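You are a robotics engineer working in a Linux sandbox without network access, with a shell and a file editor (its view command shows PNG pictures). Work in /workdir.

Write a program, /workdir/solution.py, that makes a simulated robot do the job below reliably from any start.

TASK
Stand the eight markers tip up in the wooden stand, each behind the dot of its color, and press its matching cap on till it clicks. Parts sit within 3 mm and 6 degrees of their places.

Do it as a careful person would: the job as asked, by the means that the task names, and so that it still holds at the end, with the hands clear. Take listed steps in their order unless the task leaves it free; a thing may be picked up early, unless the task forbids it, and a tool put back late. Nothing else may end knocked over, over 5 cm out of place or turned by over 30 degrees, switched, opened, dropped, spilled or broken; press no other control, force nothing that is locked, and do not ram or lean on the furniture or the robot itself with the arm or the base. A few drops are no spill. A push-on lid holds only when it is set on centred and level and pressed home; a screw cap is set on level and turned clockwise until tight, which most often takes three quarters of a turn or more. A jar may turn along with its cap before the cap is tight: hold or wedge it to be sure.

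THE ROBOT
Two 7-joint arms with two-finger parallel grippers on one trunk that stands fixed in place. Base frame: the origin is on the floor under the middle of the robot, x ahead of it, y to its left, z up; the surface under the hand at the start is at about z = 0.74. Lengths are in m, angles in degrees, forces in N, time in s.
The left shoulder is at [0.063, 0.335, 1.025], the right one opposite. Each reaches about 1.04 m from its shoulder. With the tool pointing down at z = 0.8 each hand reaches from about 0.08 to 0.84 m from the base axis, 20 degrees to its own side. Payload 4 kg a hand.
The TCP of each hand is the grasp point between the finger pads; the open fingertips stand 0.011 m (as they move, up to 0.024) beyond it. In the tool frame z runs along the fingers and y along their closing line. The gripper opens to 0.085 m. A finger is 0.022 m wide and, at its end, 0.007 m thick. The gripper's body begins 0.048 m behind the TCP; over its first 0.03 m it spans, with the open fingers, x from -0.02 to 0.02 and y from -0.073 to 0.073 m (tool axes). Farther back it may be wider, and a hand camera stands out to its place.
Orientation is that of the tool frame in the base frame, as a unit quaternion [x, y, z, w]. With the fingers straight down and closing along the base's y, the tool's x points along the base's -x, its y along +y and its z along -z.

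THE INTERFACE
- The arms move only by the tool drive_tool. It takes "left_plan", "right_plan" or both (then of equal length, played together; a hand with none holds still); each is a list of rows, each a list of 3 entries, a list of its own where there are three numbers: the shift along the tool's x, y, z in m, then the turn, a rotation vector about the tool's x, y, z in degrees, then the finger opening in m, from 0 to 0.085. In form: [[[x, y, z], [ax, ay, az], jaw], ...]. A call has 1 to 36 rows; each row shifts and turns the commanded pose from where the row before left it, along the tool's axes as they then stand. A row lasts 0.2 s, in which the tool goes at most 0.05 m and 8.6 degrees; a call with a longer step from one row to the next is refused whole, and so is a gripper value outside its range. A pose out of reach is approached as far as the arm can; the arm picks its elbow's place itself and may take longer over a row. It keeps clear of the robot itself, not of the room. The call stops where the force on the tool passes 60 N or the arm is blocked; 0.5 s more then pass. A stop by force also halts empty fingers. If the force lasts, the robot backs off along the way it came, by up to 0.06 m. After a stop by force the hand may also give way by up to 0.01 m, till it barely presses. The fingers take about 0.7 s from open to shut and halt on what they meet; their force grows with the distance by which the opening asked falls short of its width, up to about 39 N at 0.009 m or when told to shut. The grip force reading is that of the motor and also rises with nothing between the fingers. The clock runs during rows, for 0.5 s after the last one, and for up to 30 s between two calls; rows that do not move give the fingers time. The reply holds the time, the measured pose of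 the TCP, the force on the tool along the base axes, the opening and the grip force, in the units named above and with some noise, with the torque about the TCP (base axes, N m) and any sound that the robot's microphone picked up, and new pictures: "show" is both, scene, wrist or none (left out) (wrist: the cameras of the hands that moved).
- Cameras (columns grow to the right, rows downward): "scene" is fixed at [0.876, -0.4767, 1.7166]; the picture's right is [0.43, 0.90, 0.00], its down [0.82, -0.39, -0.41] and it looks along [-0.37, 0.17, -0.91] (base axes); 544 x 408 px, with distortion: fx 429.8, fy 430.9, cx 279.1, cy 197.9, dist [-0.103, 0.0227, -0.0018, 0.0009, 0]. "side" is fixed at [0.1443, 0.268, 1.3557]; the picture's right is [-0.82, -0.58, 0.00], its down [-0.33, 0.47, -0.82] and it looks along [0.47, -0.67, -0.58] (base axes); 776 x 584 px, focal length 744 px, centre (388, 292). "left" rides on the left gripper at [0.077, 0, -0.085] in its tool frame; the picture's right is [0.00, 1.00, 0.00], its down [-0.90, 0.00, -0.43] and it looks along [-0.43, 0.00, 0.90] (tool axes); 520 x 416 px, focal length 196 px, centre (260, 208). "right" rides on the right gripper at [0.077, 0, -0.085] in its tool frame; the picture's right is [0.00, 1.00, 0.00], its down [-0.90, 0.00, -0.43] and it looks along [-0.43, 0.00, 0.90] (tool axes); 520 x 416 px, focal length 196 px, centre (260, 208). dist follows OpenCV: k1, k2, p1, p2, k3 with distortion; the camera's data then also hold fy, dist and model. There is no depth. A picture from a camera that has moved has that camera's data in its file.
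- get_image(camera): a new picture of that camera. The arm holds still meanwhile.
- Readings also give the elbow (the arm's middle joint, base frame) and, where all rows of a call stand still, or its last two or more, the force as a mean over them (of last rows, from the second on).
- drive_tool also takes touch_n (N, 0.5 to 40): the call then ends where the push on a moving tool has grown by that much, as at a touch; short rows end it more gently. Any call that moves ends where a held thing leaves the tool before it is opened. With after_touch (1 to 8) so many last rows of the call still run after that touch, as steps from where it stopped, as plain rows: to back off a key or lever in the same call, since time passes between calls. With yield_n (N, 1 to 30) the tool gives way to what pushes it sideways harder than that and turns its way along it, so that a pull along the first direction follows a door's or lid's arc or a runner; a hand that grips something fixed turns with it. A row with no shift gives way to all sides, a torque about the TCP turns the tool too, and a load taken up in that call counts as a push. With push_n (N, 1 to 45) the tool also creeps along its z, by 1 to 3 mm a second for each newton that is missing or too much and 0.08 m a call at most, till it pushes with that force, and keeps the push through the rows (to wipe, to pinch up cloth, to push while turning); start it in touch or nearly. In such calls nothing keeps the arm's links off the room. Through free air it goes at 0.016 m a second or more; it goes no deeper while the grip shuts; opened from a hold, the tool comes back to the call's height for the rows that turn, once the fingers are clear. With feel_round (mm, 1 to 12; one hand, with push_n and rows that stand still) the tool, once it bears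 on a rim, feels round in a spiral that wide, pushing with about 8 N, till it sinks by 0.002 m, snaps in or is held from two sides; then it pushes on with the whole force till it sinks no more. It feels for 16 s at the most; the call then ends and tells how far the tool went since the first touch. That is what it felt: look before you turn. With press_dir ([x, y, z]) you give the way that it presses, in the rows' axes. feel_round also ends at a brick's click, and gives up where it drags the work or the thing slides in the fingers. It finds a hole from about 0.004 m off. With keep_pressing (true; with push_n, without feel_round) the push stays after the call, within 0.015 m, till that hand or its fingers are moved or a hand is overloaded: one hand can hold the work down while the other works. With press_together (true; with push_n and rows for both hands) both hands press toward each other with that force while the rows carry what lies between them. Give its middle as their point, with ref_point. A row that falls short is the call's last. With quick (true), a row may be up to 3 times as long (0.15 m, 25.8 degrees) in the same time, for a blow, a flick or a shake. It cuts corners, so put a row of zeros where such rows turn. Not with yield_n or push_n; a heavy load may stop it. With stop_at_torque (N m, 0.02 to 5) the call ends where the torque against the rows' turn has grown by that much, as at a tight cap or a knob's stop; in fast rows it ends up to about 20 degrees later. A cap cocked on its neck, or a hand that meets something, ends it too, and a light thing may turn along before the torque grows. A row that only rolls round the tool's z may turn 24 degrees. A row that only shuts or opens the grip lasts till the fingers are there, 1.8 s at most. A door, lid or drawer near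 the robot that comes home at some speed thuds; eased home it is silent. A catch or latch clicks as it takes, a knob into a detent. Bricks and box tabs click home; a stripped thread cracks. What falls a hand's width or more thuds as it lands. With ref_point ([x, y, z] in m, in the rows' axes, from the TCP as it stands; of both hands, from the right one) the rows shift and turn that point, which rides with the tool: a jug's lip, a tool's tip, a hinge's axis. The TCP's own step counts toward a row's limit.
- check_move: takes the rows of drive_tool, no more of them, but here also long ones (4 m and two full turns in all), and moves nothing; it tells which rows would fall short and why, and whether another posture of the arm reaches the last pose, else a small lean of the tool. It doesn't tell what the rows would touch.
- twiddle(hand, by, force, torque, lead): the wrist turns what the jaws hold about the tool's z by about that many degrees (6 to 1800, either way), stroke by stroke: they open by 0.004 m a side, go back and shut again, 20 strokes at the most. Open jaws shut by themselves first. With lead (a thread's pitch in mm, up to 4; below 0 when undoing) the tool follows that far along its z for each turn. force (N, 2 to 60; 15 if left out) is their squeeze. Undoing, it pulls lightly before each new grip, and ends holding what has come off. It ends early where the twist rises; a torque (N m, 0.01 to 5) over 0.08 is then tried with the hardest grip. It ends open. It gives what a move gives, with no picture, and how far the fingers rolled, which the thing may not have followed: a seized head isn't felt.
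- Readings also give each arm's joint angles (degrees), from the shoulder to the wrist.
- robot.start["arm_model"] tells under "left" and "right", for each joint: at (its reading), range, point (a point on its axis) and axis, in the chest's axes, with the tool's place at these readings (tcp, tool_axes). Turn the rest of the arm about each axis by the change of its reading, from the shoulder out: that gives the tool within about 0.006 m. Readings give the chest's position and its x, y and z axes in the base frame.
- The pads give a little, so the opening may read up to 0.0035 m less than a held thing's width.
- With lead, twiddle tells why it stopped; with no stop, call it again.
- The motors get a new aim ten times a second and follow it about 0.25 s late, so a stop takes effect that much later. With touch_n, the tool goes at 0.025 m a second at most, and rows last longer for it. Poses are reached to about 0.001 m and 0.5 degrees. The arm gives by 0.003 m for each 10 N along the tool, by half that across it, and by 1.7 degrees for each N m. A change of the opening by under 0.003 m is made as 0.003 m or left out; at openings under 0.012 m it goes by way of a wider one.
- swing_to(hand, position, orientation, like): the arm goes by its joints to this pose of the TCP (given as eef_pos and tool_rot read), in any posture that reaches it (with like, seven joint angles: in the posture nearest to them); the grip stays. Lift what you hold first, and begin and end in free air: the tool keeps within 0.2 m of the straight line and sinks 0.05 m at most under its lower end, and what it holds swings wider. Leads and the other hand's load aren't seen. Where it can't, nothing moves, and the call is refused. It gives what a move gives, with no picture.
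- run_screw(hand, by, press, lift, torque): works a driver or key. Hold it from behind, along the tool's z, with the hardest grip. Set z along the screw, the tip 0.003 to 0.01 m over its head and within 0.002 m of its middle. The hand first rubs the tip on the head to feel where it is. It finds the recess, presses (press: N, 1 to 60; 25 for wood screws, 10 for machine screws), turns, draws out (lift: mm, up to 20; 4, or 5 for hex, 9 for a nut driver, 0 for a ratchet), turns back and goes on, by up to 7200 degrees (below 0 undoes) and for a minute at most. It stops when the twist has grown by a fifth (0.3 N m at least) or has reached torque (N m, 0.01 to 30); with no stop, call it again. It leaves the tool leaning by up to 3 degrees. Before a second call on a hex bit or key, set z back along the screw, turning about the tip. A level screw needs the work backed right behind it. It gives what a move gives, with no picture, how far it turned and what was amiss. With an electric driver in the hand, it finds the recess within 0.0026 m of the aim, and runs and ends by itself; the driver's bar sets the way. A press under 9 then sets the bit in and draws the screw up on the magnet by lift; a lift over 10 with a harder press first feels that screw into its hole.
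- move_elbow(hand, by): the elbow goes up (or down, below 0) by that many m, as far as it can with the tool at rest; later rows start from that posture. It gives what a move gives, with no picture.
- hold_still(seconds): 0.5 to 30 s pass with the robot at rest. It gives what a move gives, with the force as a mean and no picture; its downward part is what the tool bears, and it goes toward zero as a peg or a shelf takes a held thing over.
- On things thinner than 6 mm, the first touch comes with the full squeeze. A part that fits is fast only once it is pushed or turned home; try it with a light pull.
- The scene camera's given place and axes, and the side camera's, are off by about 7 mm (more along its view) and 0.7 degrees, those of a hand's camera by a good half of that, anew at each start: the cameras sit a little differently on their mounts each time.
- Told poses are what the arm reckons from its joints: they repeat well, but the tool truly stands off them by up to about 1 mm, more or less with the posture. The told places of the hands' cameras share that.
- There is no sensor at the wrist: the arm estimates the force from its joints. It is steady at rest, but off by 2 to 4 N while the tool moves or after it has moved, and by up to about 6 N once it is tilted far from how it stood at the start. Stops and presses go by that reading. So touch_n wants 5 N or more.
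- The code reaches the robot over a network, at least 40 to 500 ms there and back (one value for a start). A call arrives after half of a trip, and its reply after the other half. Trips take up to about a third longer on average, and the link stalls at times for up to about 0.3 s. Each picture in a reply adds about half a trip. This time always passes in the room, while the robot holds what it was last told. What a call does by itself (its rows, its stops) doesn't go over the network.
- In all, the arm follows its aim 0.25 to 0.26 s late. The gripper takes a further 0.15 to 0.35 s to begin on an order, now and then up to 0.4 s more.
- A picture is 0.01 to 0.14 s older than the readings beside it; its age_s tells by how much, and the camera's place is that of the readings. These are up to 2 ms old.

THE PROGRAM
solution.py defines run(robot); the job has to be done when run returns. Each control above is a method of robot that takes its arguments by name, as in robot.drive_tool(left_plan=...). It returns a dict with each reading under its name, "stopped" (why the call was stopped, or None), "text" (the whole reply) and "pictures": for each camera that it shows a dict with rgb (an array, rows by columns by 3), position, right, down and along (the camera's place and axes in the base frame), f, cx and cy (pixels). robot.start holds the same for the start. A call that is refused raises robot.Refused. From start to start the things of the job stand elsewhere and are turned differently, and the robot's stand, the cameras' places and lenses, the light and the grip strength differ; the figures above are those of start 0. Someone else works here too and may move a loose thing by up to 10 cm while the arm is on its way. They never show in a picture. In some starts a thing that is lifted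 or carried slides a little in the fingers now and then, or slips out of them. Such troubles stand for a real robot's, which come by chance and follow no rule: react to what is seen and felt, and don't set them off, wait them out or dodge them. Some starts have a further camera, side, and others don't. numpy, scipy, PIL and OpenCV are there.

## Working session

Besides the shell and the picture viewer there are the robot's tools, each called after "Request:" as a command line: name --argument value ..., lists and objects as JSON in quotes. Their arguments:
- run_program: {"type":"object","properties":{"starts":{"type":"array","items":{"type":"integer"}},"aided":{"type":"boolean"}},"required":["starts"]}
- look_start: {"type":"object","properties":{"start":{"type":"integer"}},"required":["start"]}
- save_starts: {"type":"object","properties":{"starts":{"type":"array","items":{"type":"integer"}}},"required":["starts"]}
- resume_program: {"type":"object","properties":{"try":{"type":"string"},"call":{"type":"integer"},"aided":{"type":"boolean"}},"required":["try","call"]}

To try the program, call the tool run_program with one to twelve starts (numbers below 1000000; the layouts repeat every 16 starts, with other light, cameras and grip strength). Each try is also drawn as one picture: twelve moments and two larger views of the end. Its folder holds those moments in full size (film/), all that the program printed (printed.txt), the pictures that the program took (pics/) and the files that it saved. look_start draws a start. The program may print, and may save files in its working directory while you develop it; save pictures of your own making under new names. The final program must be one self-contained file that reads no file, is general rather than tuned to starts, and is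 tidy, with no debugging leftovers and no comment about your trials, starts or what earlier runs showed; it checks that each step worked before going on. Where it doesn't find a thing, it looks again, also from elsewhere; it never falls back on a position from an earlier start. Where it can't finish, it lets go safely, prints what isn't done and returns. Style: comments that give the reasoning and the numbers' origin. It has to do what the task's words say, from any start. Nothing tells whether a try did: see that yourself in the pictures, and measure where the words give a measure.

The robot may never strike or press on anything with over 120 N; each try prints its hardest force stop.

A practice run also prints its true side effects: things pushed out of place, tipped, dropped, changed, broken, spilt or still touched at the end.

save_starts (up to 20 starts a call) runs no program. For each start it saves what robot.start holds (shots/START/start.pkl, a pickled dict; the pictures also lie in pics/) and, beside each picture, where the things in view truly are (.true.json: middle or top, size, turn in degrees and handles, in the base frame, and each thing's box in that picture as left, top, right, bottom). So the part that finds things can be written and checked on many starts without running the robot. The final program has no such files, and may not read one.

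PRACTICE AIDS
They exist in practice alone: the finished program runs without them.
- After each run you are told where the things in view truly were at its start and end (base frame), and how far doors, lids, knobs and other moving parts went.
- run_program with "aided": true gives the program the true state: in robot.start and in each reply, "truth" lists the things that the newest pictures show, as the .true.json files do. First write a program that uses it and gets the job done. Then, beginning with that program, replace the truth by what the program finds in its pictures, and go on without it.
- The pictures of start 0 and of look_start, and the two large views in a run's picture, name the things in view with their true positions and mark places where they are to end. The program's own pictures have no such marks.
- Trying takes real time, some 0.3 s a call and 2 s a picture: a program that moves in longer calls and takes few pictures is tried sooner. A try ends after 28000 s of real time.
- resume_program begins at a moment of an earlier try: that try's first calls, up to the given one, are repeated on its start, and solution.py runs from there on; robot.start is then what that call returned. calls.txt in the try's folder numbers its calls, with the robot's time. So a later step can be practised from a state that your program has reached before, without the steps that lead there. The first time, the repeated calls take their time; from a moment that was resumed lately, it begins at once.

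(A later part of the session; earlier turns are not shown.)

View /workdir/v/b.png

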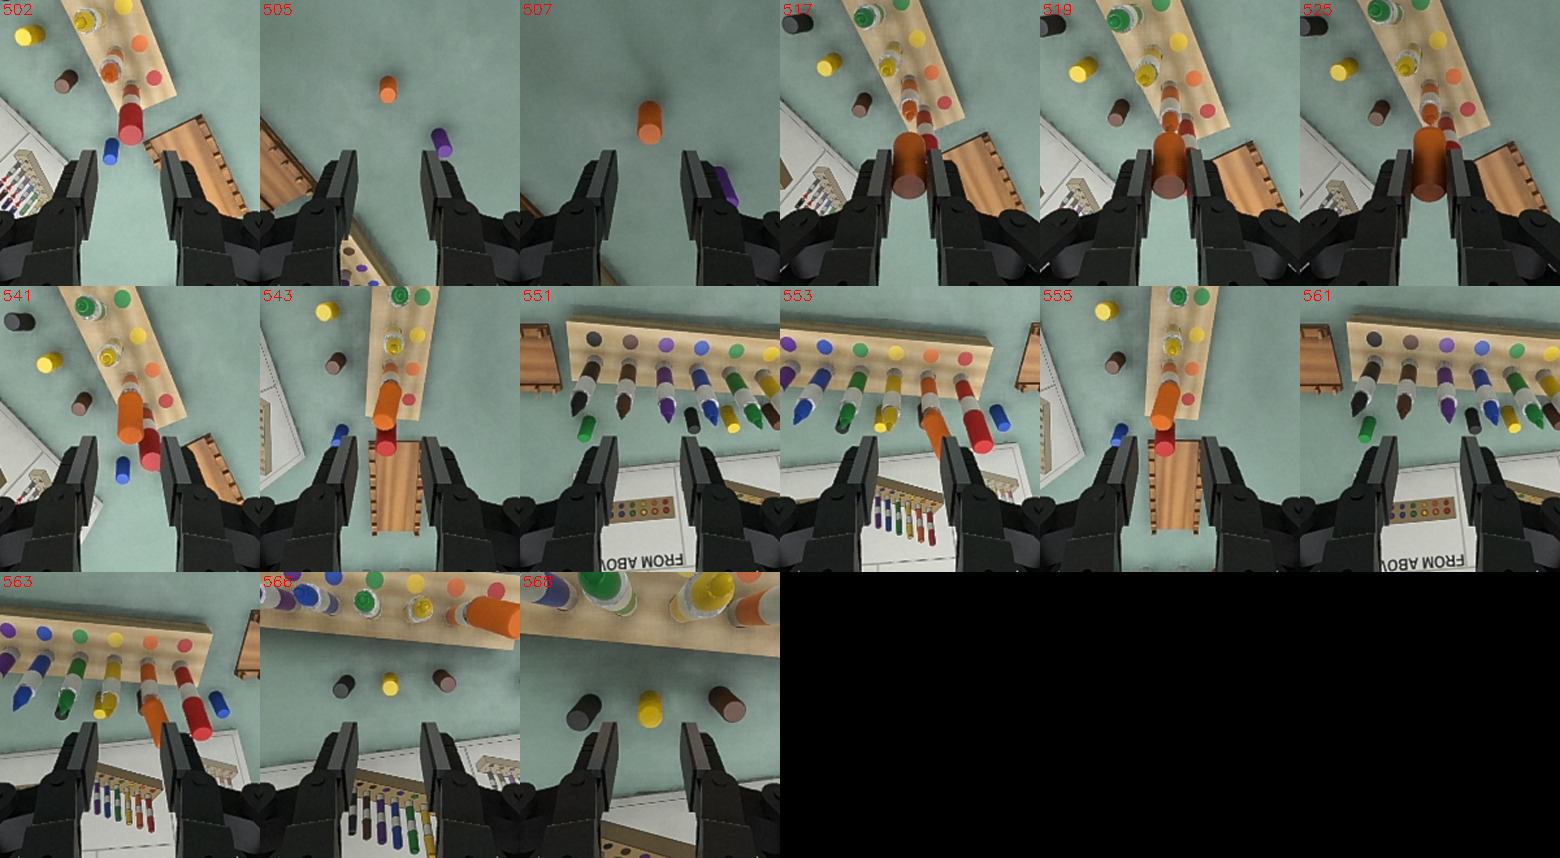

